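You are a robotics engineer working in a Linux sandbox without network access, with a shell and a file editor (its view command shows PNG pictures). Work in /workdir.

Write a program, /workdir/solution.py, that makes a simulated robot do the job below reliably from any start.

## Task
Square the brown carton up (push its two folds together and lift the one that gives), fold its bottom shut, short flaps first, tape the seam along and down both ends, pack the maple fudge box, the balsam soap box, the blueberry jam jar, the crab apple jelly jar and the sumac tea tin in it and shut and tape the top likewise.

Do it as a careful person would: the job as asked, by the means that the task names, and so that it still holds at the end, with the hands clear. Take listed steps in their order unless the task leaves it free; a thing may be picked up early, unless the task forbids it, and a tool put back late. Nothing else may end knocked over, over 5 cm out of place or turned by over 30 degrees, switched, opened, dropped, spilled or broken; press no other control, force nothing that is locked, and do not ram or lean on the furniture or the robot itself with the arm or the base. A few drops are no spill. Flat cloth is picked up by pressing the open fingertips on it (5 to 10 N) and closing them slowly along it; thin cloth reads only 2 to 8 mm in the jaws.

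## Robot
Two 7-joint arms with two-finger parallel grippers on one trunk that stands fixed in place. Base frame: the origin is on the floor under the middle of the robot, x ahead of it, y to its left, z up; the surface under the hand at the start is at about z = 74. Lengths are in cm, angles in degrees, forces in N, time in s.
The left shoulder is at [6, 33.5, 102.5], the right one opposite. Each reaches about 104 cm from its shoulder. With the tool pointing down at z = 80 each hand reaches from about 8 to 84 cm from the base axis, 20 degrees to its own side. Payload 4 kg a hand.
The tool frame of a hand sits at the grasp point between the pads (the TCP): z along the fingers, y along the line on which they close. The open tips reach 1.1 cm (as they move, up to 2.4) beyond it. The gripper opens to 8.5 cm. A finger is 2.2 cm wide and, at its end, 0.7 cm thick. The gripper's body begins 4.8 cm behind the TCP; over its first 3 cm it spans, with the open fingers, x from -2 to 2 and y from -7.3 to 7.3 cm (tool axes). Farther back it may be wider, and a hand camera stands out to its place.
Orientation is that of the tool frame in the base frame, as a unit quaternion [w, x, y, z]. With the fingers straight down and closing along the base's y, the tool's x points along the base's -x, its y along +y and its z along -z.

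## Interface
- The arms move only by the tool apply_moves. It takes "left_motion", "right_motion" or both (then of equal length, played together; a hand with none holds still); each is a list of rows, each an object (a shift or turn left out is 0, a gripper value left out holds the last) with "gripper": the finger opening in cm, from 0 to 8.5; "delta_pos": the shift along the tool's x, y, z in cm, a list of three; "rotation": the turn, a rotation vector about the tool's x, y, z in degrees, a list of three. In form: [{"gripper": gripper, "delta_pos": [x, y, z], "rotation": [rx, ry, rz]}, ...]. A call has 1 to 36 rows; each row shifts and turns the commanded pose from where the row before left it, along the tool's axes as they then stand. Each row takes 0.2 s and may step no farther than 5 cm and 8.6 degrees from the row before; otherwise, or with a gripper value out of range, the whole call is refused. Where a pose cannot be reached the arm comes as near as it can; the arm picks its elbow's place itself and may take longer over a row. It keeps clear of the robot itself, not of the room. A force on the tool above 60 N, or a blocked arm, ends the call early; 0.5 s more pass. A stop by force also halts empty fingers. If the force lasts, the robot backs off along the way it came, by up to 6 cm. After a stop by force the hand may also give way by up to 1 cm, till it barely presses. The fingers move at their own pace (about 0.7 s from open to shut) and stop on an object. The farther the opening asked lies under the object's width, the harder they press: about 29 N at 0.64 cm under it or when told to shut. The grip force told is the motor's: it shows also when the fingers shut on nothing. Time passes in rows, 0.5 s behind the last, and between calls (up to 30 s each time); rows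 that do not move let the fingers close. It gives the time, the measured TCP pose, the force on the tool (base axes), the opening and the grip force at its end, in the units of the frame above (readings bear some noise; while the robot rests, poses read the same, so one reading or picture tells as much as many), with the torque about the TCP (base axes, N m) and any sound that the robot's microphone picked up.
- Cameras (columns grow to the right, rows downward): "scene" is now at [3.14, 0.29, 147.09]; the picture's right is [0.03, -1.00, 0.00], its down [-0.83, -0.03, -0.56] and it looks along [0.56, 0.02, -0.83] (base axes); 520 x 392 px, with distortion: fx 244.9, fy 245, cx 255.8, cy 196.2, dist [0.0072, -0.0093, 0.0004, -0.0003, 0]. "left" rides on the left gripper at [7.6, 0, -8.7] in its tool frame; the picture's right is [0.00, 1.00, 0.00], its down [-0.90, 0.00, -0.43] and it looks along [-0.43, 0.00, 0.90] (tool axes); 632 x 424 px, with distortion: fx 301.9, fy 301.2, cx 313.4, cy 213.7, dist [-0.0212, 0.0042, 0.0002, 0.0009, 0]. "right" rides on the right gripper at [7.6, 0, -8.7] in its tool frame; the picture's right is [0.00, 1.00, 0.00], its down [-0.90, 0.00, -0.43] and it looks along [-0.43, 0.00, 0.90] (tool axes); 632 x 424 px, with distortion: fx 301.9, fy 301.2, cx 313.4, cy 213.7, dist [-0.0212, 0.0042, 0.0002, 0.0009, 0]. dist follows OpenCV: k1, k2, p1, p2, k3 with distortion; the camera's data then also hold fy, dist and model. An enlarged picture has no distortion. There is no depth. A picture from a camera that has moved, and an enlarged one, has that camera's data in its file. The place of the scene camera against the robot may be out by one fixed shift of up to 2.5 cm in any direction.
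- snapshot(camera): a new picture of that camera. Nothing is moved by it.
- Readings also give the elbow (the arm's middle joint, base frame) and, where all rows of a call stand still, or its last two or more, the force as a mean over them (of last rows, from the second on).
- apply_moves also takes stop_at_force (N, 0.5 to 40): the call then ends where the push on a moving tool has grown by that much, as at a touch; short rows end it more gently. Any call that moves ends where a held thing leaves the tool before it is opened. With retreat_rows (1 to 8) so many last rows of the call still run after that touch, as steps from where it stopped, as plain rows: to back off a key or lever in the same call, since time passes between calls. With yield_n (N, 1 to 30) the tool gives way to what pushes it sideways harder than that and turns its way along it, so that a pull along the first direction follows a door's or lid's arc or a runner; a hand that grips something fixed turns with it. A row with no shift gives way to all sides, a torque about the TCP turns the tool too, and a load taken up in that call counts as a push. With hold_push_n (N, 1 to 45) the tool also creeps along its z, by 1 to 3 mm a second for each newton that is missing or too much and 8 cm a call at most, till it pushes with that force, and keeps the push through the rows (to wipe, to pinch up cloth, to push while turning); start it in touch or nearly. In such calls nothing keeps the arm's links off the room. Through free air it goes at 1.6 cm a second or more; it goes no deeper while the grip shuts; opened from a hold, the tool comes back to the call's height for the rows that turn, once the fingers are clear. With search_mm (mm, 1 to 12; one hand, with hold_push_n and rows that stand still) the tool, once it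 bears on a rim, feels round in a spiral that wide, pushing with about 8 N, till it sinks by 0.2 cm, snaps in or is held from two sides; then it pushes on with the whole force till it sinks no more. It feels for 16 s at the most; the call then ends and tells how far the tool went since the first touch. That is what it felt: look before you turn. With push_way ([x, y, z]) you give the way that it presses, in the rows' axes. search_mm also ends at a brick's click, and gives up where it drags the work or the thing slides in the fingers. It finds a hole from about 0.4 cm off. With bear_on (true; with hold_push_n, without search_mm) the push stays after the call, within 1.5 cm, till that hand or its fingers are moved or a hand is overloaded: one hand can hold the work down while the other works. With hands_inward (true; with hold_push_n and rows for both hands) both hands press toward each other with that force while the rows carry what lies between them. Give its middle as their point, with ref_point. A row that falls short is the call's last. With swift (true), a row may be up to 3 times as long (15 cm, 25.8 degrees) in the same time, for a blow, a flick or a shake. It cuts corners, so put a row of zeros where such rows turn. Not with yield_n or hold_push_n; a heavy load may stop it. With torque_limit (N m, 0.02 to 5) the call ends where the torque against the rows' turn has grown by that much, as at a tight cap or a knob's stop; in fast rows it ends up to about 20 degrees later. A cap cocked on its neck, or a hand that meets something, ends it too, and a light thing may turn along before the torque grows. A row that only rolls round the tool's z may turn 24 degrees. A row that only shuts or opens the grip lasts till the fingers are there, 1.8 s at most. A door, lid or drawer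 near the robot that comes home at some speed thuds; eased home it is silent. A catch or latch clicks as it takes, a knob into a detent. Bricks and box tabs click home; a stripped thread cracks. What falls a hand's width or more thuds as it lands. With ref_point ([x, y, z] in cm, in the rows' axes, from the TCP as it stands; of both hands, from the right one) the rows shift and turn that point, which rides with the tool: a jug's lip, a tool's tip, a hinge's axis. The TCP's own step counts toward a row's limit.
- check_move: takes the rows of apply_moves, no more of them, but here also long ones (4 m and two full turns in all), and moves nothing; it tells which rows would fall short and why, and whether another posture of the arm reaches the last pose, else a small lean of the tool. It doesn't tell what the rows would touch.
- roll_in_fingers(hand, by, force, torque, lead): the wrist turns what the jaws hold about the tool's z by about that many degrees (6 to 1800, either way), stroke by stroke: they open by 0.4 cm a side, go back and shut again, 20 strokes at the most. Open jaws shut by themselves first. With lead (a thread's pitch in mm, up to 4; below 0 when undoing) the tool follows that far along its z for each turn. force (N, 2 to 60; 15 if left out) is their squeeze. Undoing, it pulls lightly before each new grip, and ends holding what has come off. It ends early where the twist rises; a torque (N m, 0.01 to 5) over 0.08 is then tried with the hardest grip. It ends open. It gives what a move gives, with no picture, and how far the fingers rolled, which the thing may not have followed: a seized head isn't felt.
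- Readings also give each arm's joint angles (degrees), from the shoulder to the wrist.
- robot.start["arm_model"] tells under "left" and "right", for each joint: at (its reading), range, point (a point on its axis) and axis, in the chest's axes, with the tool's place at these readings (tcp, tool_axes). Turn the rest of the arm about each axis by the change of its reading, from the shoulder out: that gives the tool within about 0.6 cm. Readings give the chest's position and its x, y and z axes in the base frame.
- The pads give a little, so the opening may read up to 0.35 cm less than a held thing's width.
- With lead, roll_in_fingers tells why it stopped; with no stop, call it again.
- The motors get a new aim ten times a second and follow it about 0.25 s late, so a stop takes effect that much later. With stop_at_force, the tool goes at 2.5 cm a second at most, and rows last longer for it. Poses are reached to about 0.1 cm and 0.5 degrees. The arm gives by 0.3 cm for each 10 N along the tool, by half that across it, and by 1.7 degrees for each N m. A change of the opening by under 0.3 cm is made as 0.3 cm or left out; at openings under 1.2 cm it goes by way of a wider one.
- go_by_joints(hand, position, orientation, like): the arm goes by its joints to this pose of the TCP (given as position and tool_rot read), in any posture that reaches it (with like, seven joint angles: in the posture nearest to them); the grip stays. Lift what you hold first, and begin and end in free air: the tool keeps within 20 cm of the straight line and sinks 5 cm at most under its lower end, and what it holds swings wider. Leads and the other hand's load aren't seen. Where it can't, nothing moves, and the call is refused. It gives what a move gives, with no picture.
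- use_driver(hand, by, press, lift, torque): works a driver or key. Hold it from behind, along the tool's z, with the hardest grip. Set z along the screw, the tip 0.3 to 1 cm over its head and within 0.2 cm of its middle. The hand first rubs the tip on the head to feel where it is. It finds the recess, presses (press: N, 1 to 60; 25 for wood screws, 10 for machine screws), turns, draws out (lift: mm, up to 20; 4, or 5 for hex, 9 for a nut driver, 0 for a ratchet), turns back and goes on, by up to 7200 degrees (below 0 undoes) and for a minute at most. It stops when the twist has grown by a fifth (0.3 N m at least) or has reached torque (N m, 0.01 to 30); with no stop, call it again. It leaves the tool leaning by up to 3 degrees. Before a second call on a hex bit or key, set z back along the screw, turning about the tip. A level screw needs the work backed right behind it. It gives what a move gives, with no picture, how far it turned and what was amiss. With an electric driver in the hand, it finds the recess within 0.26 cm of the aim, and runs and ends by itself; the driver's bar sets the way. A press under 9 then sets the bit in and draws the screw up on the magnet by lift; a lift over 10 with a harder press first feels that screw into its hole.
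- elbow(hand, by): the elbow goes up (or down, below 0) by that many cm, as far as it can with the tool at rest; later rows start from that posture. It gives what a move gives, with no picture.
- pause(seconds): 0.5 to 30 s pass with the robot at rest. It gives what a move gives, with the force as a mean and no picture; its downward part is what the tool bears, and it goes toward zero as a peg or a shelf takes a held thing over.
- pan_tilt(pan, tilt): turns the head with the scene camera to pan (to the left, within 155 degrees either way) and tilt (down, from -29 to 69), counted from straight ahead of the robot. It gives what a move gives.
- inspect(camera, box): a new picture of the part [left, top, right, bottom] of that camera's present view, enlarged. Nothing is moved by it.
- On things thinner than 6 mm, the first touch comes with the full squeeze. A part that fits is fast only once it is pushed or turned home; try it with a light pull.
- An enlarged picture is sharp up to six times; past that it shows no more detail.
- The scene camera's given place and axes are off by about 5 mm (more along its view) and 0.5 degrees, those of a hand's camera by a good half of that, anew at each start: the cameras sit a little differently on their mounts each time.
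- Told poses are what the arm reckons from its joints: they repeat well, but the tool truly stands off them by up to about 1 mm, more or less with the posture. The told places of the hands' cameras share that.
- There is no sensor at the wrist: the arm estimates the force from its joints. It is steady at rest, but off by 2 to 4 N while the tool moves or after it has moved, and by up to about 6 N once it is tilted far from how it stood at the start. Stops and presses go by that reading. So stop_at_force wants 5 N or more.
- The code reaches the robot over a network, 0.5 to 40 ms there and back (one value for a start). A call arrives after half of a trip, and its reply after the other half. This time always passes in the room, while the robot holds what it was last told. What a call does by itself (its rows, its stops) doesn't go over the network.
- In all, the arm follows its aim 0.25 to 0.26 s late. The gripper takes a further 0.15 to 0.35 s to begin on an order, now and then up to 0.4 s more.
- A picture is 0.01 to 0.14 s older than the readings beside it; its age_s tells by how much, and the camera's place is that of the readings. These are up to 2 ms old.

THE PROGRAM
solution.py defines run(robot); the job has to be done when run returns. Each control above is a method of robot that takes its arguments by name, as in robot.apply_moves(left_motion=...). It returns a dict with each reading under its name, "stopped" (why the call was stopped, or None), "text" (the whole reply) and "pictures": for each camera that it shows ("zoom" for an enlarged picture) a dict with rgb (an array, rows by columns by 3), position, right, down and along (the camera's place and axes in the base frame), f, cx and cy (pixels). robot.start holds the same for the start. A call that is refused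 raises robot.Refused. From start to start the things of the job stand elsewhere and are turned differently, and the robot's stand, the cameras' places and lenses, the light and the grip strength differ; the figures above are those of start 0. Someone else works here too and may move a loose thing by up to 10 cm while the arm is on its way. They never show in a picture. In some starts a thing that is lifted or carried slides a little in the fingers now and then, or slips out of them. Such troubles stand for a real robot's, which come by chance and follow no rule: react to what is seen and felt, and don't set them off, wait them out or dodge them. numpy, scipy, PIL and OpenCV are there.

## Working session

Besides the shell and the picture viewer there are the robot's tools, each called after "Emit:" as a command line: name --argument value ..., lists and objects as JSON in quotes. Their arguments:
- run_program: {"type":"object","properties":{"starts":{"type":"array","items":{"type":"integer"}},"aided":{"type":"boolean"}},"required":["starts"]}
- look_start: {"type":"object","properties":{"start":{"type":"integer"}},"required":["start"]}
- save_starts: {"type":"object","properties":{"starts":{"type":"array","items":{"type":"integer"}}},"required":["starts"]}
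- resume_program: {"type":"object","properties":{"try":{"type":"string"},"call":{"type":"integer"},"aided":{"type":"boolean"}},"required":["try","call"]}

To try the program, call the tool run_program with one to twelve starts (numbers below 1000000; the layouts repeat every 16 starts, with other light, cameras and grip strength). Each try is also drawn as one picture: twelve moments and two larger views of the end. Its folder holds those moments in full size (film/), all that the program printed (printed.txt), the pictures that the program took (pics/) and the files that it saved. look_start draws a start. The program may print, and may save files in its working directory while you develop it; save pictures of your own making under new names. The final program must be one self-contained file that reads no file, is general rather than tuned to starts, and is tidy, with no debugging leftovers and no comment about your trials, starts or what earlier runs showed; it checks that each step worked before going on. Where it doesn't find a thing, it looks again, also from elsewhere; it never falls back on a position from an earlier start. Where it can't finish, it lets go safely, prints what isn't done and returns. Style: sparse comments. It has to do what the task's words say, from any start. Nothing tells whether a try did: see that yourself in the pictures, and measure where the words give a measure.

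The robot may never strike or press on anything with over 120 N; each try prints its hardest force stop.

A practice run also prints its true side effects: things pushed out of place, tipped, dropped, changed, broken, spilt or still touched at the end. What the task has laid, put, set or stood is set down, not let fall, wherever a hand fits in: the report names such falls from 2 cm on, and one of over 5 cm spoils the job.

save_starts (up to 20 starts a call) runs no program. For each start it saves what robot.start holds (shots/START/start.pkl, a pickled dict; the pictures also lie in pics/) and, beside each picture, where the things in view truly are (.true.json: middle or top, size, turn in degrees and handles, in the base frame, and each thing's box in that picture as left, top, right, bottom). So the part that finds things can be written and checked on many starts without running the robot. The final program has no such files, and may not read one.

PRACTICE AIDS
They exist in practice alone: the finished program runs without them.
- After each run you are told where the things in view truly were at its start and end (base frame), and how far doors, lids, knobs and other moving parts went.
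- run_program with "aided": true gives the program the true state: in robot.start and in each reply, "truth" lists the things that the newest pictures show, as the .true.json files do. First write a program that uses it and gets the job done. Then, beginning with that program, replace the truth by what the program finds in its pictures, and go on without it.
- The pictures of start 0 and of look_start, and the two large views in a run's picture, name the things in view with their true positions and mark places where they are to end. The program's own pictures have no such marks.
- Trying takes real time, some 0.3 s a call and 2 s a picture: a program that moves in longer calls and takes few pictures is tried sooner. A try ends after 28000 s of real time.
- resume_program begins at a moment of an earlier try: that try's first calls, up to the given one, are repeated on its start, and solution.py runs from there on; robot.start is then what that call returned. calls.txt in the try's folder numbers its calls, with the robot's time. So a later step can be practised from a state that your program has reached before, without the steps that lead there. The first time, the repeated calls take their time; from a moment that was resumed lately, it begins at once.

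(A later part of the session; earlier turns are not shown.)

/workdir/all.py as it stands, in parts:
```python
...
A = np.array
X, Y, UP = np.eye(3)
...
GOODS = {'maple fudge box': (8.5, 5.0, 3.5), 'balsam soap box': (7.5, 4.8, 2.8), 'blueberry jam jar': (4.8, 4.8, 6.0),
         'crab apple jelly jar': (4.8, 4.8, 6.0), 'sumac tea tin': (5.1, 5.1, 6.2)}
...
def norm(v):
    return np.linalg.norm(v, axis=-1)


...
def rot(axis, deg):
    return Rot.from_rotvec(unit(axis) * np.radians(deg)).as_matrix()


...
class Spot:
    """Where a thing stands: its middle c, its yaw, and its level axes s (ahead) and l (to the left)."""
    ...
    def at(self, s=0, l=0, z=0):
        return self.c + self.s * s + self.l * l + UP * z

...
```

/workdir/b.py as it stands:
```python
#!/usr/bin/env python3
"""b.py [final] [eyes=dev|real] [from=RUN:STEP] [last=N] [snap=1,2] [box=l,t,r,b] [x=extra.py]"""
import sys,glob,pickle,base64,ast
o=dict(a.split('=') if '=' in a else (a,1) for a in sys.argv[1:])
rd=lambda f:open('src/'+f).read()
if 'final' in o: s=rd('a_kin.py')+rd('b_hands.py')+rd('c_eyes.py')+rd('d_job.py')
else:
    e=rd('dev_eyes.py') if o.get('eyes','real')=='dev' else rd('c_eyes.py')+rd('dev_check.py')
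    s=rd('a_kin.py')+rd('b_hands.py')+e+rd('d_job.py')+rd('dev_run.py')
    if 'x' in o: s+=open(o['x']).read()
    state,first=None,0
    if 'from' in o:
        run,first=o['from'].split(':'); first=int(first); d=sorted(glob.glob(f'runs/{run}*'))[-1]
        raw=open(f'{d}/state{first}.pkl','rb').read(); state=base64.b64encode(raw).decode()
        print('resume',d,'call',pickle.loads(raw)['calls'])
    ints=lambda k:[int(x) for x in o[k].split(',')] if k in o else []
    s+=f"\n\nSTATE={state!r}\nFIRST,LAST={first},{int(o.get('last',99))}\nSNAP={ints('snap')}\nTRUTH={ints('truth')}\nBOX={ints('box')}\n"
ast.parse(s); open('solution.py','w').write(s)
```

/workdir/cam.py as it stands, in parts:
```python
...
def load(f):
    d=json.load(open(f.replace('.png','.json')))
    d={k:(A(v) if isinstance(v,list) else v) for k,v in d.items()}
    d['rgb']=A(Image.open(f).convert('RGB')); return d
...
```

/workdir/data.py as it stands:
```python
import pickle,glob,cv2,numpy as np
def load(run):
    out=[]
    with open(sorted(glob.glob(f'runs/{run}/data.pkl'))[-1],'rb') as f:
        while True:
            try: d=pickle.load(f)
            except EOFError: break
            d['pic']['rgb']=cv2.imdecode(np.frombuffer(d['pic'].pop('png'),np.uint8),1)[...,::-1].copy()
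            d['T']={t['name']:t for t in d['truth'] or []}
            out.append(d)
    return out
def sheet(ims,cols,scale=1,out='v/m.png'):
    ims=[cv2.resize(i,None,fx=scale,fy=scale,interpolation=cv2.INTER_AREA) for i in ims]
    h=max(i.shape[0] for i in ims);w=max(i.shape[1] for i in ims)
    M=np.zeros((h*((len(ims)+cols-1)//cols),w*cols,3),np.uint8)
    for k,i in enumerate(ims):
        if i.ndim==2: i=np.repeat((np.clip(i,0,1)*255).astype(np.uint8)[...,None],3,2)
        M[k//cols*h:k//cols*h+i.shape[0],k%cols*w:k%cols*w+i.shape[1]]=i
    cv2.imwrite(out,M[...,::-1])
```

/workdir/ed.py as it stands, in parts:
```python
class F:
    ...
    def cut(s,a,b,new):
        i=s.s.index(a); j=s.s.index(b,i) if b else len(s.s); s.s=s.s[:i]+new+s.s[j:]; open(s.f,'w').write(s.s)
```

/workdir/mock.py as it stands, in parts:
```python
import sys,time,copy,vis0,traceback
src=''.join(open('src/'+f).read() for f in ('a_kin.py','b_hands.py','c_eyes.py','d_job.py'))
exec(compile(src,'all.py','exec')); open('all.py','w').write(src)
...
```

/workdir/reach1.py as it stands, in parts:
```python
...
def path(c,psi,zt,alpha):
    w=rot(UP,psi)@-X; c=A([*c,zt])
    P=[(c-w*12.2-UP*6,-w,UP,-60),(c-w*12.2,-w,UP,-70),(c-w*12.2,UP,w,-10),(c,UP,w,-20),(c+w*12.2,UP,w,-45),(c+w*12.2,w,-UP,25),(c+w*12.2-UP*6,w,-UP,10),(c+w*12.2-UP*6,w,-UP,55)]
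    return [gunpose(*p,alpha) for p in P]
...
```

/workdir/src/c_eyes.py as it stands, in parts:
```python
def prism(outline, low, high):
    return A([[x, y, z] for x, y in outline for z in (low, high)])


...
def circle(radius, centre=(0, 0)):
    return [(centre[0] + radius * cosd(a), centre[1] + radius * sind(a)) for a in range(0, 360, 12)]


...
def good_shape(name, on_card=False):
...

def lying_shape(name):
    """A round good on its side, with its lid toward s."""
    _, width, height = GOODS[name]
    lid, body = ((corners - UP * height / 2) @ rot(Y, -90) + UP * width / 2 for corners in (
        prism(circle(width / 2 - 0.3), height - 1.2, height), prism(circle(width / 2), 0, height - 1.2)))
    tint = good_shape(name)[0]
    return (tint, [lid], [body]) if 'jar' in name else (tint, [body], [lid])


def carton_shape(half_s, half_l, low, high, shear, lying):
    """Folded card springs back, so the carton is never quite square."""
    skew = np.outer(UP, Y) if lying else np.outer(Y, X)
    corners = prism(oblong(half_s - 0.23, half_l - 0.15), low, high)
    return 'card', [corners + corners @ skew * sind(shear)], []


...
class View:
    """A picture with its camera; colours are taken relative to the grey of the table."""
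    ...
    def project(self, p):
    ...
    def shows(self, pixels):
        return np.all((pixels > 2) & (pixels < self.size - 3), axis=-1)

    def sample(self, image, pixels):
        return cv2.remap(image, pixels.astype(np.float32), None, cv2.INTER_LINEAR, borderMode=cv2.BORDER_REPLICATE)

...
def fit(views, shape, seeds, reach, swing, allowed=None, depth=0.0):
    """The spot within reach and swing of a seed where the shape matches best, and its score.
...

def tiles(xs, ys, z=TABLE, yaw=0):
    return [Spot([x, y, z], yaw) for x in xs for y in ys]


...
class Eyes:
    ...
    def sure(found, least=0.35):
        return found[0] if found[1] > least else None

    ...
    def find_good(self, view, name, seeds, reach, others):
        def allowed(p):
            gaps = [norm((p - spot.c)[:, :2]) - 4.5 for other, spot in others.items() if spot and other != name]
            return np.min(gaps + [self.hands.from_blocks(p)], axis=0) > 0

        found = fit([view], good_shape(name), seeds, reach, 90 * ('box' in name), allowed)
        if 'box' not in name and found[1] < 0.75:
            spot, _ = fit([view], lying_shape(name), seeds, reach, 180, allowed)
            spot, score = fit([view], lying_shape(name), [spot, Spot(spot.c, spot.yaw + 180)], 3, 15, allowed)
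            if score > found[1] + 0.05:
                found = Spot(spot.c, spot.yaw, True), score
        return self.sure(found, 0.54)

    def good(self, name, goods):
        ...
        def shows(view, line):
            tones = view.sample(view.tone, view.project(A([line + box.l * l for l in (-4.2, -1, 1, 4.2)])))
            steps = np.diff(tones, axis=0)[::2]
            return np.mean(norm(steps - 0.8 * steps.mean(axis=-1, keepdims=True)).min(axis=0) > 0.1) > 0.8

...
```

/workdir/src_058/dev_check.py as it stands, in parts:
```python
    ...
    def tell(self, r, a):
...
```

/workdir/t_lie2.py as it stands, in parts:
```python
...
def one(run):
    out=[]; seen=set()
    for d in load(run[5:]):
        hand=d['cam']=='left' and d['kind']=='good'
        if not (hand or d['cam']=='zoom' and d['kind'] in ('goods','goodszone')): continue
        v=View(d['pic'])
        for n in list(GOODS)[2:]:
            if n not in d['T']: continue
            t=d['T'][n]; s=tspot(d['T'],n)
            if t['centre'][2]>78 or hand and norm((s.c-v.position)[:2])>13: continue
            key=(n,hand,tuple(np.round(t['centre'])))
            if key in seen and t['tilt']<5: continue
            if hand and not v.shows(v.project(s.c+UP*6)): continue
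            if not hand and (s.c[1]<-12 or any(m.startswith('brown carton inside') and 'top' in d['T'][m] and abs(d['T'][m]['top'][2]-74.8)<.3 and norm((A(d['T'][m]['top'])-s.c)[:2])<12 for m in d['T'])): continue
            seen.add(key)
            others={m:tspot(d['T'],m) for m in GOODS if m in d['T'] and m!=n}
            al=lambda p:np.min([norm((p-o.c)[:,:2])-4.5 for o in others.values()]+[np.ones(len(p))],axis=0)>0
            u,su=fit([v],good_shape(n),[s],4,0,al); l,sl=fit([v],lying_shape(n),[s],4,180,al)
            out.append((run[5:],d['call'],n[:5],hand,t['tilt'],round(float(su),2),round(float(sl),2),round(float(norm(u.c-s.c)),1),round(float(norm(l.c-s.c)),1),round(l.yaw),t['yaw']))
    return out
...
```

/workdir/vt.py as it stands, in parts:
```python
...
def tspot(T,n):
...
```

View /workdir/v/m.png

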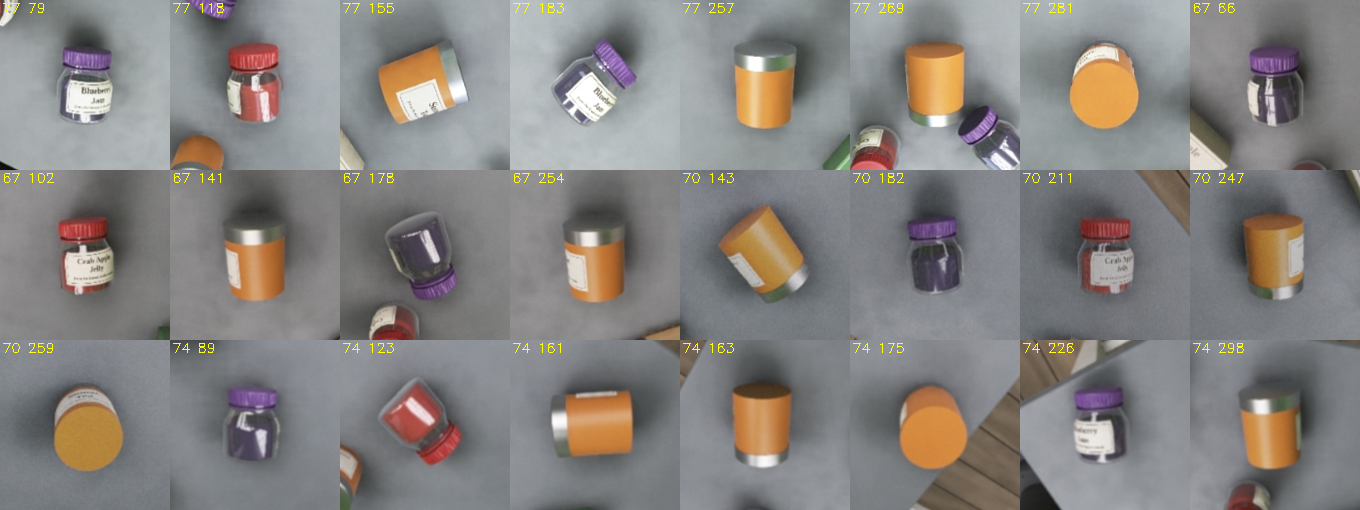

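```bash
cd /workdir && cat > t_lie5.py <<'E'
from vt import *
import sys,pickle,os
from multiprocessing import Pool
if not os.path.exists('lie_cases.pkl'):
    C=[];seen=set()
    for run in '058_start77 059_start77 059_start67 059_start70 059_start74'.split():
      for d in load(run):
        if d['kind'] not in ('good','goods'): continue
        for n in list(GOODS)[2:]:
            t=d['T'].get(n)
            if not t or not 60<t['tilt']<120: continue
            v=View(d['pic']); s=tspot(d['T'],n)
            if d['cam']=='left' and (norm((s.c-v.position)[:2])>13 or not v.shows(v.project(s.c+UP*3))): continue
            key=(run,n,d['cam'],tuple(np.round(s.c)),tuple(np.round(v.position/2)))
            if key in seen: continue
            seen.add(key); C.append((run,d['call'],d['cam'],n,d['pic'],s.c))
    pickle.dump(C,open('lie_cases.pkl','wb'))
C=pickle.load(open('lie_cases.pkl','rb'))
def lay(c,n,tilt=0):
    _,w,h=GOODS[n]; return (c-UP*h/2)@rot(Y,-90-tilt)+UP*w/2
def v1(n):
    _,w,h=GOODS[n]; tint=good_shape(n)[0]
    if 'jar' in n:
        return tint,[lay(prism(circle(2.1),h-1.1,h),n)],[lay(np.vstack([prism(circle(w/2),0.3,h-2.2),prism(circle(1.9),0,h-1.4)]),n)]
    return 'card',[lay(prism(circle(w/2),0,h-1.1),n)],[lay(prism(circle(w/2),h-1.1,h),n)]
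def v2(n):
    _,w,h=GOODS[n]; tint=good_shape(n)[0]
    if 'jar' in n:
        return tint,[lay(prism(circle(2.1),h-1.1,h),n,4)],[lay(np.vstack([prism(circle(w/2),0.3,h-2.2),prism(circle(1.9),0,h-1.4)]),n,4)]*2
    return tint,[lay(prism(circle(w/2),0,h-1.1),n)],[lay(prism(circle(w/2),h-1.1,h),n)]*2
def v3(n):
    _,w,h=GOODS[n]; tint=good_shape(n)[0]
    if 'jar' in n:
        return tint,[lay(prism(circle(2.1),h-1.1,h),n,4)],[lay(np.vstack([prism(circle(2.0),0.3,h-2.2),prism(circle(1.5),0.3,h-1.6)]),n,4)]
    return 'card',[lay(prism(circle(w/2),0,h-1.1),n)],[lay(prism(circle(w/2),h-1.1,h),n),lay(prism(circle(w/2),0,h),n)]
V=[lying_shape,v1,v2,v3]
def one(c):
    run,call,cam,n,pic,p=c; v=View(pic); out=[]
    for f in V:
        l,_=fit([v],f(n),[Spot(p,0)],4,180)
        r=sorted((fit([v],f(n),[Spot(l.c,l.yaw+a)],3,15) for a in (0,180)),key=lambda f:-f[1])
        out.append((r[0][1],r[0][1]-r[1][1],norm(r[0][0].c-p),r[0][0].yaw))
    return out
if __name__=='__main__':
    R=Pool(2).map(one,C)
    for c,r in sorted(zip(C,R),key=lambda x:(x[0][3],x[0][2])):
        if c[2]=='left': print(c[0][-2:],c[1],c[2],c[3][:5],' | '.join('%.2f m%.2f e%.1f'%x[:3] for x in r))
    for n in list(GOODS)[2:]:
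        print(n,'zoom',[np.round(np.percentile([r[k][:3] for c,r in zip(C,R) if c[2]!='left' and c[3]==n],[0,50],axis=0),2).T.tolist() for k in range(len(V))])
E
time python3 t_lie5.py
```

```text
77 79 left blueb 0.51 m0.06 e0.1 | 0.58 m0.05 e0.1 | 0.59 m0.18 e0.2 | 0.72 m0.26 e0.2
77 118 left blueb 0.58 m0.04 e0.0 | 0.62 m0.05 e0.1 | 0.50 m0.11 e0.1 | 0.58 m0.12 e0.1
77 183 left blueb 0.67 m0.06 e0.2 | 0.76 m0.08 e0.2 | 0.62 m0.20 e0.1 | 0.67 m0.16 e0.2
77 196 left blueb 0.54 m0.08 e0.3 | 0.56 m0.05 e0.2 | 0.60 m0.17 e0.2 | 0.69 m0.24 e0.0
77 221 left blueb 0.44 m0.22 e0.1 | 0.51 m0.29 e0.1 | 0.52 m0.26 e0.2 | 0.66 m0.39 e0.3
77 257 left blueb 0.61 m0.01 e4.6 | 0.51 m0.25 e0.3 | 0.56 m0.39 e4.7 | 0.63 m0.52 e4.7
67 66 left blueb 0.65 m0.40 e0.1 | 0.64 m0.38 e0.1 | 0.58 m0.26 e0.1 | 0.64 m0.39 e0.2
67 178 left blueb 0.59 m0.09 e0.3 | 0.59 m0.09 e0.3 | 0.57 m0.31 e0.3 | 0.59 m0.09 e0.2
67 182 left blueb 0.66 m0.06 e0.2 | 0.60 m0.04 e0.2 | 0.58 m0.04 e4.6 | 0.66 m0.01 e4.6
70 68 left blueb 0.63 m0.33 e0.1 | 0.73 m0.41 e0.1 | 0.62 m0.30 e0.1 | 0.76 m0.44 e0.1
70 182 left blueb 0.52 m0.04 e0.0 | 0.63 m0.05 e0.1 | 0.61 m0.29 e0.2 | 0.76 m0.27 e0.2
74 89 left blueb 0.53 m0.05 e0.4 | 0.62 m0.06 e0.2 | 0.60 m0.34 e0.3 | 0.73 m0.29 e0.4
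74 226 left blueb 0.52 m0.01 e0.3 | 0.64 m0.04 e0.4 | 0.62 m0.18 e0.5 | 0.73 m0.23 e0.4
77 118 left crab  0.65 m0.26 e0.1 | 0.68 m0.20 e0.1 | 0.59 m0.13 e0.2 | 0.67 m0.02 e4.8
77 221 left crab  0.76 m0.26 e0.1 | 0.81 m0.30 e0.0 | 0.62 m0.14 e0.1 | 0.74 m0.18 e0.0
67 102 left crab  0.77 m0.41 e0.1 | 0.81 m0.44 e0.2 | 0.61 m0.23 e0.1 | 0.71 m0.33 e0.2
67 217 left crab  0.77 m0.08 e0.2 | 0.80 m0.09 e0.3 | 0.61 m0.23 e0.4 | 0.68 m0.06 e0.2
70 106 left crab  0.77 m0.22 e0.2 | 0.79 m0.28 e0.2 | 0.58 m0.07 e0.2 | 0.72 m0.11 e0.1
70 211 left crab  0.76 m0.06 e0.1 | 0.80 m0.36 e0.2 | 0.62 m0.22 e0.3 | 0.70 m0.26 e0.2
74 123 left crab  0.61 m0.14 e0.3 | 0.64 m0.16 e0.3 | 0.52 m0.09 e0.3 | 0.60 m0.05 e0.3
74 126 left crab  0.66 m0.05 e0.3 | 0.62 m0.05 e0.4 | 0.55 m0.05 e0.3 | 0.68 m0.00 e4.6
74 261 left crab  0.71 m0.18 e0.3 | 0.80 m0.27 e0.4 | 0.65 m0.19 e0.4 | 0.73 m0.20 e0.4
77 320 left sumac 0.67 m0.01 e0.2 | 0.80 m0.02 e0.2 | 0.64 m0.04 e0.2 | 0.76 m0.05 e0.1
77 327 left sumac 0.68 m0.03 e0.2 | 0.79 m0.03 e0.2 | 0.63 m0.04 e0.2 | 0.75 m0.05 e0.2
77 333 left sumac 0.66 m0.02 e0.2 | 0.80 m0.05 e0.2 | 0.64 m0.07 e0.2 | 0.77 m0.08 e0.1
77 340 left sumac 0.65 m0.01 e0.1 | 0.77 m0.01 e0.1 | 0.60 m0.01 e0.2 | 0.73 m0.03 e0.2
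77 155 left sumac 0.82 m0.11 e0.2 | 0.71 m0.12 e0.2 | 0.78 m0.18 e0.2 | 0.69 m0.12 e0.1
77 157 left sumac 0.70 m0.07 e0.0 | 0.49 m0.05 e1.5 | 0.62 m0.10 e0.0 | 0.47 m0.06 e1.5
77 257 left sumac 0.68 m0.06 e0.0 | 0.49 m0.05 e1.5 | 0.66 m0.15 e0.1 | 0.47 m0.04 e1.5
77 269 left sumac 0.68 m0.00 e1.4 | 0.81 m0.01 e0.2 | 0.64 m0.02 e0.2 | 0.77 m0.04 e0.2
67 141 left sumac 0.62 m0.05 e0.2 | 0.55 m0.10 e0.1 | 0.61 m0.14 e0.2 | 0.55 m0.10 e0.1
67 254 left sumac 0.68 m0.06 e0.4 | 0.55 m0.09 e0.3 | 0.63 m0.13 e0.4 | 0.55 m0.09 e0.3
70 143 left sumac 0.67 m0.02 e0.1 | 0.70 m0.03 e0.1 | 0.63 m0.05 e0.1 | 0.68 m0.05 e0.1
70 146 left sumac 0.62 m0.07 e0.1 | 0.44 m0.03 e1.6 | 0.56 m0.10 e0.1 | 0.42 m0.04 e1.6
70 247 left sumac 0.67 m0.00 e1.2 | 0.71 m0.03 e0.1 | 0.65 m0.04 e0.0 | 0.70 m0.06 e0.1
74 161 left sumac 0.61 m0.01 e0.1 | 0.70 m0.07 e0.2 | 0.60 m0.07 e0.1 | 0.70 m0.09 e0.2
74 163 left sumac 0.72 m0.04 e1.3 | 0.76 m0.00 e1.2 | 0.67 m0.01 e1.3 | 0.73 m0.03 e0.3
74 298 left sumac 0.60 m0.05 e0.3 | 0.46 m0.02 e1.4 | 0.60 m0.10 e0.3 | 0.45 m0.02 e1.4
blueberry jam jar zoom [[[0.58, 0.61], [0.04, 0.08], [0.99, 1.76]], [[0.59, 0.62], [0.05, 0.08], [1.09, 1.84]], [[0.57, 0.6], [0.1, 0.21], [0.85, 1.87]], [[0.63, 0.66], [0.03, 0.14], [1.0, 1.84]]]
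crab apple jelly jar zoom [[[0.68, 0.82], [0.03, 0.17], [1.03, 1.92]], [[0.68, 0.82], [0.04, 0.17], [1.04, 1.83]], [[0.65, 0.73], [0.04, 0.14], [0.97, 1.89]], [[0.71, 0.82], [0.0, 0.16], [0.94, 2.1]]]
sumac tea tin zoom [[[0.59, 0.73], [0.0, 0.02], [0.87, 1.64]], [[0.47, 0.75], [0.0, 0.01], [0.58, 1.85]], [[0.55, 0.67], [0.0, 0.03], [0.88, 1.65]], [[0.46, 0.74], [0.01, 0.03], [0.85, 1.76]]]
real	0m26.603s
user	0m44.310s
sys	0m0.465s
```

```bash
cd /workdir && cat > t_lie6.py <<'E'
from t_lie5 import *
def v4(n):
    _,w,h=GOODS[n]; tint=good_shape(n)[0]
    if 'jar' in n:
        return tint,[lay(prism(circle(2.1),h-1.1,h),n)],[lay(prism(circle(w/2-0.1),0.3,h-1.9),n)]
    return tint,[lay(prism(circle(w/2),0,h-1.1),n)],[lay(prism(circle(w/2),h-1.1,h),n)]
def one(c):
    run,call,cam,n,pic,p=c; v=View(pic); sh=v4(n)
    l,_=fit([v],sh,[Spot(p,0)],4,180)
    out=[]
    for seed in (l,Spot(l.at(2*sh[1][0][:,0].mean()),l.yaw+180)):
        spot,score=fit([v],sh,[seed],0.8,15)
        ring=(sh[2][0][::2]+sh[2][0][1::2])/2
        ring=ring[ring[:,2]>3.2]
        t=v.sample(v.tone,v.project(spot.c+ring[None]@rot(UP,spot.yaw).T))[0]
        out.append((score,t.mean(axis=1).std(),norm(spot.c-p),spot.yaw))
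    return out
if __name__=='__main__':
    R=Pool(2).map(one,C)
    for c,r in sorted(zip(C,R),key=lambda x:(x[0][3],x[0][2])):
        r.sort(key=lambda x:-x[1])
        print(c[0][-2:],c[1],c[2],c[3][:5],' | '.join('%.2f g%.2f e%.1f y%d'%x for x in r))
E
time python3 t_lie6.py
```

```text
77 79 left blueb 0.62 g0.33 e0.1 y29 | 0.52 g0.14 e4.8 y207
77 118 left blueb 0.61 g0.27 e0.1 y26 | 0.58 g0.11 e4.8 y207
77 183 left blueb 0.78 g0.32 e0.1 y30 | 0.65 g0.09 e4.8 y209
77 196 left blueb 0.59 g0.30 e0.1 y-23 | 0.50 g0.22 e5.0 y156
77 221 left blueb 0.55 g0.27 e0.2 y-20 | 0.46 g0.22 e4.8 y158
77 257 left blueb 0.50 g0.32 e0.2 y-18 | 0.52 g0.05 e4.7 y161
67 66 left blueb 0.66 g0.45 e0.1 y83 | 0.53 g0.09 e4.8 y264
67 178 left blueb 0.60 g0.39 e0.3 y52 | 0.49 g0.04 e5.1 y232
67 182 left blueb 0.63 g0.33 e0.4 y47 | 0.53 g0.10 e4.5 y-133
70 68 left blueb 0.76 g0.26 e0.1 y78 | 0.65 g0.08 e4.8 y259
70 182 left blueb 0.57 g0.15 e4.8 y129 | 0.68 g0.10 e0.1 y310
74 89 left blueb 0.65 g0.30 e0.4 y205 | 0.56 g0.03 e4.8 y26
74 226 left blueb 0.68 g0.49 e0.4 y67 | 0.60 g0.16 e4.8 y248
77 74 zoom blueb 0.65 g0.23 e1.5 y31 | 0.52 g0.04 e5.0 y211
77 193 zoom blueb 0.71 g0.09 e1.6 y-28 | 0.66 g0.07 e3.6 y151
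67 61 zoom blueb 0.63 g0.47 e1.1 y82 | 0.52 g0.01 e3.8 y264
67 175 zoom blueb 0.59 g0.18 e1.1 y54 | 0.51 g0.03 e4.2 y237
70 63 zoom blueb 0.60 g0.29 e2.3 y84 | 0.49 g0.01 e5.7 y257
70 179 zoom blueb 0.80 g0.27 e2.4 y-56 | 0.68 g0.15 e6.5 y120
74 85 zoom blueb 0.78 g0.15 e6.9 y385 | 0.86 g0.14 e2.1 y210
74 222 zoom blueb 0.62 g0.42 e2.6 y65 | 0.56 g0.03 e3.7 y245
77 118 left crab  0.69 g0.30 e0.1 y-118 | 0.64 g0.19 e5.0 y62
77 221 left crab  0.84 g0.26 e0.1 y-101 | 0.74 g0.09 e5.0 y79
67 102 left crab  0.84 g0.22 e0.2 y110 | 0.73 g0.15 e4.7 y290
67 217 left crab  0.83 g0.39 e0.3 y125 | 0.72 g0.02 e4.6 y306
70 106 left crab  0.84 g0.22 e0.2 y101 | 0.73 g0.07 e4.8 y281
70 211 left crab  0.83 g0.33 e0.2 y-133 | 0.74 g0.05 e4.7 y45
74 123 left crab  0.64 g0.29 e0.2 y39 | 0.54 g0.03 e4.7 y222
74 126 left crab  0.55 g0.21 e0.6 y-136 | 0.47 g0.02 e4.4 y42
74 261 left crab  0.82 g0.41 e0.4 y184 | 0.71 g0.02 e4.9 y365
77 113 zoom crab  0.75 g0.30 e1.7 y-121 | 0.68 g0.14 e4.5 y48
77 218 zoom crab  0.85 g0.23 e1.8 y-105 | 0.80 g0.11 e4.0 y77
67 97 zoom crab  0.80 g0.28 e1.0 y107 | 0.74 g0.09 e4.0 y284
67 213 zoom crab  0.88 g0.05 e1.3 y132 | 0.77 g0.02 e4.1 y313
70 101 zoom crab  0.81 g0.14 e1.9 y101 | 0.68 g0.01 e4.8 y283
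70 206 zoom crab  0.85 g0.27 e2.0 y-134 | 0.77 g0.12 e3.9 y42
74 120 zoom crab  0.67 g0.05 e2.5 y33 | 0.58 g0.02 e3.0 y222
74 257 zoom crab  0.88 g0.40 e2.3 y186 | 0.78 g0.16 e7.1 y368
77 320 left sumac 0.71 g0.34 e0.2 y51 | 0.69 g0.09 e1.3 y231
77 327 left sumac 0.70 g0.31 e0.2 y51 | 0.68 g0.07 e1.2 y231
77 333 left sumac 0.72 g0.32 e0.2 y51 | 0.67 g0.04 e1.2 y231
77 340 left sumac 0.68 g0.32 e0.2 y51 | 0.67 g0.14 e1.3 y232
77 155 left sumac 0.83 g0.25 e0.2 y-159 | 0.71 g0.09 e1.2 y20
77 157 left sumac 0.69 g0.25 e0.0 y-158 | 0.63 g0.05 e1.1 y21
77 257 left sumac 0.70 g0.29 e0.1 y118 | 0.61 g0.03 e1.2 y298
77 269 left sumac 0.72 g0.39 e0.2 y115 | 0.71 g0.10 e1.3 y295
67 141 left sumac 0.66 g0.34 e0.2 y54 | 0.56 g0.05 e1.3 y234
67 254 left sumac 0.69 g0.33 e0.4 y77 | 0.61 g0.05 e1.5 y257
70 143 left sumac 0.70 g0.29 e0.1 y36 | 0.66 g0.06 e1.1 y216
70 146 left sumac 0.61 g0.30 e0.1 y36 | 0.54 g0.07 e1.2 y216
70 247 left sumac 0.72 g0.34 e0.0 y77 | 0.69 g0.12 e1.1 y-102
74 161 left sumac 0.66 g0.33 e0.1 y-146 | 0.61 g0.17 e1.0 y33
74 163 left sumac 0.72 g0.38 e0.3 y214 | 0.73 g0.21 e1.3 y33
74 298 left sumac 0.64 g0.36 e0.3 y103 | 0.57 g0.14 e1.2 y283
77 316 zoom sumac 0.74 g0.34 e1.8 y52 | 0.74 g0.03 e1.9 y232
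77 151 zoom sumac 0.63 g0.13 e1.6 y289 | 0.62 g0.05 e2.4 y109
77 254 zoom sumac 0.74 g0.31 e1.7 y119 | 0.69 g0.13 e0.6 y298
77 265 zoom sumac 0.72 g0.31 e1.7 y115 | 0.72 g0.15 e0.7 y294
77 300 zoom sumac 0.75 g0.32 e1.5 y146 | 0.72 g0.08 e0.8 y-34
67 136 zoom sumac 0.76 g0.35 e0.9 y54 | 0.75 g0.03 e1.8 y234
67 249 zoom sumac 0.76 g0.32 e0.9 y76 | 0.71 g0.02 e1.9 y256
70 140 zoom sumac 0.67 g0.20 e2.3 y37 | 0.70 g0.04 e1.8 y220
70 242 zoom sumac 0.69 g0.31 e2.7 y74 | 0.70 g0.09 e2.8 y-105
74 158 zoom sumac 0.55 g0.07 e0.3 y305 | 0.59 g0.06 e1.4 y124
74 294 zoom sumac 0.76 g0.30 e2.4 y100 | 0.75 g0.20 e2.7 y-79
real	0m5.881s
user	0m9.642s
sys	0m0.353s
```

```bash
cd /workdir && cat > e1.py <<'E'
from ed import F
f=F('c_eyes.py')
f.cut('def lying_shape(name):','def carton_shape(','''def lying_shape(name):
    """A round good on its side, with its lid toward s."""
    _, width, height = GOODS[name]
    lid, body = prism(circle(width / 2), height - 1.1, height), prism(circle(width / 2), 0, height - 1.1)
    parts = body, lid
    if 'jar' in name:
        parts = prism(circle(2.1), height - 1.1, height), prism(circle(2.3), 0.3, height - 1.9)
    tinted, shiny = ((corners - UP * height / 2) @ rot(Y, -90) + UP * width / 2 for corners in parts)
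    return good_shape(name)[0], [tinted], [shiny]


''')
f('''            spot, _ = fit([view], lying_shape(name), seeds, reach, 180, allowed)
            spot, score = fit([view], lying_shape(name), [spot, Spot(spot.c, spot.yaw + 180)], 3, 15, allowed)
            if score > found[1] + 0.05:
                found = Spot(spot.c, spot.yaw, True), score
        return self.sure(found, 0.54)
''','''            spot, score = fit_lying(view, lying_shape(name), seeds, reach, allowed)
            if score > max(found[1] + 0.05, 0.47):
                return Spot(spot.c, spot.yaw, True)
        return self.sure(found, 0.54)
''')
f('''def tiles(xs, ys''','''def fit_lying(view, shape, seeds, reach, allowed):
    """The outline leaves in doubt which end is which; the glints on the glass or the metal lid tell."""
    _, (tinted,), (shiny,) = shape
    band = (shiny[::2] + shiny[1::2]) / 2
    band = band[None, band[:, 2] > 3.2]

    def glints(spot):
        return view.sample(view.tone, view.project(spot.c + band @ rot(UP, spot.yaw).T)).mean(axis=-1).std()

    first, _ = fit([view], shape, seeds, reach, 180, allowed)
    ways = first, Spot(first.at(2 * tinted[:, 0].mean()), first.yaw + 180)
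    return max((fit([view], shape, [way], 0.8, 15, allowed) for way in ways), key=lambda f: f[1] + glints(f[0]))


def tiles(xs, ys''')
E
cat ed.py; python3 e1.py && sed -i 's/l,sl=fit(\[v\],lying_shape(n),\[s\],4,180,al)/l,sl=fit_lying(v,lying_shape(n),[s],4,al)/' t_lie2.py && time python3 t_lie2.py '058_*' '057_*' '055_*' '044_*' | tail -30
```

```text
class F:
    def __init__(s,f): s.f='src/'+f if '/' not in f else f; s.s=open(s.f).read()
    def __call__(s,a,b,n=1):
        assert s.s.count(a)==n,(s.s.count(a),a)
        s.s=s.s.replace(a,b); open(s.f,'w').write(s.s)
    def cut(s,a,b,new):
        i=s.s.index(a); j=s.s.index(b,i) if b else len(s.s); s.s=s.s[:i]+new+s.s[j:]; open(s.f,'w').write(s.s)
('058_start77', 316, 'sumac', False, 89, 0.61, 0.74, 2.2, 1.8, 52, 142.0)
('058_start77', 320, 'sumac', True, 89, 0.37, 0.71, 1.2, 0.2, 51, 142.0)
('058_start77', 323, 'sumac', False, 89, 0.61, 0.74, 2.2, 1.8, 53, 142.0)
('058_start77', 327, 'sumac', True, 89, 0.33, 0.7, 1.4, 0.2, 412, 142.0)
('058_start77', 329, 'sumac', False, 89, 0.61, 0.73, 2.2, 1.8, 53, 142.0)
('058_start77', 333, 'sumac', True, 89, 0.38, 0.72, 1.9, 0.2, 52, 142.0)
('058_start77', 336, 'sumac', False, 89, 0.61, 0.74, 2.2, 1.8, 53, 142.0)
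('058_start77', 340, 'sumac', True, 89, 0.33, 0.68, 1.7, 0.2, 52, 142.0)
('058_start77', 342, 'sumac', False, 89, 0.61, 0.74, 2.2, 1.8, 52, 142.0)
('058_start79', 25, 'sumac', False, 0, 0.64, 0.62, 1.5, 1.3, -166, -160.0)
0 blueb 34 upright [0.86 0.87 0.96] lying [0.6  0.67 0.68] diff [-0.35 -0.26 -0.23]
0 crab  33 upright [0.79 0.83 0.87] lying [0.65 0.71 0.73] diff [-0.22 -0.14 -0.13]
0 sumac 36 upright [0.64 0.76 0.84] lying [0.69 0.72 0.73] diff [-0.14 -0.1  -0.02]
1 blueb 22 upright [0.75 0.82 0.88] lying [0.37 0.39 0.4 ] diff [-0.5  -0.48 -0.37]
1 crab  21 upright [0.43 0.66 0.82] lying [0.41 0.45 0.47] diff [-0.41 -0.33 -0.16]
1 sumac 24 upright [0.41 0.51 0.74] lying [0.38 0.41 0.44] diff [-0.34 -0.2  -0.13]
real	0m18.418s
user	0m33.033s
sys	0m1.212s
```

```bash
cd /workdir && cat > t_up.py <<'E'
from vt import *
import glob,sys
from multiprocessing import Pool
def one(run):
    out=[]
    for d in load(run[5:]):
        if not (d['cam']=='left' and d['kind']=='good'): continue
        v=View(d['pic'])
        ns=[n for n in GOODS if n in d['T'] and d['T'][n]['centre'][2]<78]
        if not ns: continue
        ax=v.axes@A([0,-0.43*0+0,1.0])
        # the target lies under the TCP
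        tcp=v.position+v.axes@A([0,7.6*0.9-8.7*0.43,7.6*0.43+8.7*0.9])
        n=min(ns,key=lambda n:norm((A(d['T'][n]['centre'])-tcp)[:2]))
        t=d['T'][n]; s=tspot(d['T'],n)
        if t['tilt']>5: continue
        u,su=fit([v],good_shape(n),[s],4,90*('box' in n))
        im=cv2.getRectSubPix(d['pic']['rgb'],(170,170),tuple(map(float,v.project(A(t['centre']))))).copy()
        cv2.putText(im,'%s %d %.2f'%(run[-2:],d['call'],su),(2,12),0,0.45,(255,255,0),1)
        out.append((n,su,norm(u.c-s.c),norm((s.c-tcp)[:2]),im))
    return out
if __name__=='__main__':
    R=sum(Pool(2).map(one,sorted(sum((glob.glob('runs/'+a) for a in sys.argv[1:]),[]))),[])
    for n in GOODS:
        x=A([r[1:4] for r in R if r[0]==n]); print(n,len(x),np.percentile(x[:,0],[0,10,50]).round(2),x[:,1].max().round(2),x[:,2].max().round(1))
    sheet([r[4] for r in sorted(R,key=lambda r:r[1])[:16]],8)
E
python3 t_up.py '058_*' '057_*' '055_*' '049_*' '059_*'
```

```text
maple fudge box 33 [0.82 0.85 0.9 ] 0.5 0.7
balsam soap box 38 [0.66 0.71 0.77] 0.54 0.7
blueberry jam jar 43 [0.57 0.82 0.9 ] 0.58 1.2
crab apple jelly jar 43 [0.76 0.79 0.84] 0.53 1.9
sumac tea tin 44 [0.59 0.64 0.76] 0.6 0.6
```

View /workdir/v/m.png

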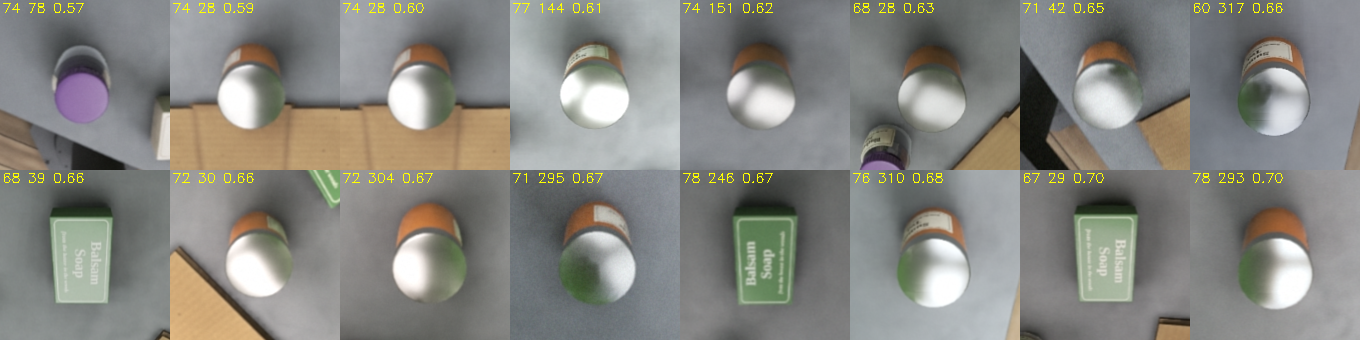

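```bash
cd /workdir && cat > e1.py <<'E'
from ed import F
f=F('c_eyes.py')
f("def find_good(self, view, name, seeds, reach, others):","def find_good(self, view, name, seeds, reach, others, least=0.54):")
f("        return self.sure(found, 0.54)\n","        return self.sure(found, least)\n")
f("name, seeds, 4, goods)","name, seeds, 4, goods, 0.47)")
E
python3 e1.py; awk 'length>120{print FILENAME": "FNR": "$0}' src/[abcd]_*.py; python3 -m pyflakes --version; ./b.py final; python3 -m pyflakes solution.py; cat mall.sh; cat src/dev_run.py | head -120
```

```text
src/c_eyes.py: 75:                       'red': lit * over(-green, 0.1, 0.12) * over(warm, 0.17, 0.14) * over(r - g - 2.5 * (g - b), 0, 0.2),
src/c_eyes.py: 253:                     room = min((hands.from_blocks(p + HAND_BALLS[:, :3] @ R.T) - HAND_BALLS[:, 3]).min() for p, R in poses)
src/d_job.py: 184:                 yield {'left': [(pose[0] + UP * 17, leaning(spot.s, 6)), pose, shifted(pose, UP * 9)] + self.down_to(end),
src/d_job.py: 227:             hands.move(left=[pose for pose in down[::-1] if pose[0][2] > hands.aim['left'][0][2] + 1] or down[0], step=2)
src/d_job.py: 244:         way = self.pick(name, 12, lambda pose: self.down_to((self.free_places(name)[0] + UP * self.grasp_height(name), pose[1])))
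(python3 mock.py 0 1 2 3 4 5 6 7 > /tmp/a.txt & python3 mock.py 8 9 10 11 12 13 14 15 > /tmp/b.txt; wait; cat /tmp/a.txt /tmp/b.txt)


import base64, json, pickle, sys, time, traceback
LOG = open('log.txt', 'w')
TT = {}
CALLS = [0]


def log(*a):
    print(*a, file=LOG, flush=True)


def keep(kind, r, T=None):
    for cam, pic in r['pictures'].items():
        pic = dict(pic)
        pic['png'] = cv2.imencode('.png', pic.pop('rgb')[..., ::-1])[1].tobytes()
        with open('data.pkl', 'ab') as f:
            pickle.dump({'kind': kind, 'cam': cam, 'call': CALLS[0], 'pic': pic, 'truth': r.get('truth'),
                         'now': {k: v for k, v in r.items() if k not in ('pictures', 'truth', 'text')}}, f)


def brief(truth):
    T = {t['name'].replace('brown carton ', ''): t for t in truth or []}
    c = T.get('brown carton')
    ab = lambda n: ''.join(w[0] for w in n.split())
    return (('%s %s/%s ' % (c['centre'], round(c['yaw']), c['tilt']) if c else '') +
            ' '.join('%s=%.0f' % (ab(n), t['now']) for n, t in sorted(T.items()) if 'now' in t and ('lap' in n or n == 'left wall')))


class Counted:
    def __init__(self, robot):
        self._r, self.start, self.Refused, self.step = robot, robot.start, robot.Refused, -1

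    def __getattr__(self, name):
        f = getattr(self._r, name)

        def call(**kw):
            CALLS[0] += 1
            where = [fr for fr in traceback.extract_stack()[:-1] if fr.name not in ('move', 'go', 'swing', 'grip', 'bear', 'lift_off', 'roll', 'travel', 'see', 'park', 'carry_gun', 'runs')][-1]
            try:
                r = f(**kw)
            except self.Refused as e:
                log(CALLS[0], name, 'REFUSED', str(e)[:150])
                raise
            if r.get('truth'):
                TT.update({t['name']: dict(t, call=CALLS[0]) for t in r['truth']})
            if name in ('snapshot', 'inspect'):
                keep([fr.name for fr in traceback.extract_stack()[:-1] if fr.name not in ('wide', 'close_up', 'from_hand', '<listcomp>')][-1], r)
                return r
            hs = [h for h in HANDS if h + '_motion' in kw or kw.get('hand') == h]
            text = ' '.join('%s%s F%s g%.1f/%.0f' % (h[0], np.round(r[h + '_position'], 1).tolist(), np.round(r[h + '_force']).astype(int).tolist(), r[h + '_finger_gap'], r[h + '_grip_force']) for h in hs).replace(', ', ',')
            log(CALLS[0], 't%.0f' % r.get('time_s', 0), '%s:%d' % (where.name, where.lineno), name[:4], text, r.get('stopped') or '', r.get('heard') or '',
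                *[k for k in r if 'reach' in k], *(['q%s' % np.round(r[h + '_joint angles']).astype(int).tolist() for h in hs] if name != 'apply_moves' or any('reach' in k for k in r) else []), *(['like%s' % np.round(kw['like']).astype(int).tolist()] if 'like' in kw and np.abs(A(kw['like']) - r[hs[0] + '_joint angles']).max() > 8 else []), brief(r.get('truth')) if not hs or (self.step in TRUTH) else '')
            if name == 'apply_moves' and self.step in SNAP:
                CALLS[0] += 1
                s = self._r.inspect(camera='scene', box=BOX) if BOX else self._r.snapshot(camera='scene')
                log('   ', CALLS[0], brief(s.get('truth')))
            return r
        return call


def run(robot):
    robot = Counted(robot)
    job = Job(robot)
    if STATE:
        st = pickle.loads(base64.b64decode(STATE))
        CALLS[0] = st['calls']
        fix = lambda v: Spot(*v[1:]) if isinstance(v, tuple) and len(v) and isinstance(v[0], str) and v[0] == 'Spot' else {k: fix(x) for k, x in v.items()} if isinstance(v, dict) else tuple(map(fix, v)) if isinstance(v, tuple) else v
        job.__dict__.update(fix(st['job'])); job.eyes.__dict__.update(fix(st['eyes']))
        job.eyes.picture['rgb'] = np.zeros((392, 520, 3), np.uint8)
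        job.hands.blocks, job.hands.aim = st['blocks'], st['aim']
    for i, (name, step) in enumerate(job.steps()):
        if not FIRST <= i <= LAST:
            continue
        robot.step = i
        flat = lambda v: ('Spot', v.c, v.yaw) if isinstance(v, Spot) else {k: flat(x) for k, x in v.items()} if isinstance(v, dict) else tuple(map(flat, v)) if isinstance(v, tuple) else v
        part = lambda o: flat({k: v for k, v in o.__dict__.items() if k not in ('hands', 'eyes', 'robot', 'picture')} | ({'picture': dict(o.picture, rgb=None)} if hasattr(o, 'picture') else {}))
        pickle.dump({'calls': CALLS[0], 'job': part(job), 'eyes': part(job.eyes), 'blocks': job.hands.blocks, 'aim': job.hands.aim}, open('state%d.pkl' % i, 'wb'))
        log('=== step', i, name, 'after call', CALLS[0])
        try:
            job.do(step) if hasattr(job, 'do') else step()
        except (Trouble, robot.Refused) as trouble:
            print('Stopped in step', i, name, ':', trouble, 'line', traceback.extract_tb(sys.exc_info()[2])[-2].lineno, 'call', CALLS[0])
            log('STOP', trouble)
            robot.snapshot(camera='scene')
            job.let_go()
            break
        except Exception:
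            log(traceback.format_exc())
            print('CRASH in step', i, traceback.format_exc()[-300:])
            break
    else:
        i += 1
        pickle.dump({'calls': CALLS[0], 'job': part(job), 'eyes': part(job.eyes), 'blocks': job.hands.blocks, 'aim': job.hands.aim}, open('state%d.pkl' % (LAST + 1), 'wb'))
        print('done; calls', CALLS[0], 'cpu %.0f' % time.process_time())
    robot.snapshot(camera='scene')


def peek(job, hand='right'):
    hands, box = job.hands, job.box
    for end in (1, -1):
        pose = box.at(end * (HALF_LONG + 3), 0, 3.5), leaning(end * box.s, 0)
        try:
            hands.travel(hand, [shifted(pose, UP * 5), pose], gap=8.5)
            hands.go(**{hand: pose})
            r = hands.robot.snapshot(camera=hand)
            cv2.imwrite('peek%d_%d.png' % (CALLS[0], end), r['pictures'][hand]['rgb'][..., ::-1])
            hands.go(**{hand: shifted(pose, UP * 5)})
        except Trouble as t:
            log('PEEK', t)
    hands.park(hand)
    v = job.eyes.close_up(box, HALF_LONG + 3, HALF_WIDE + 3, box.c[2])
python3.13: No module named pyflakes
python3.13: No module named pyflakes
```

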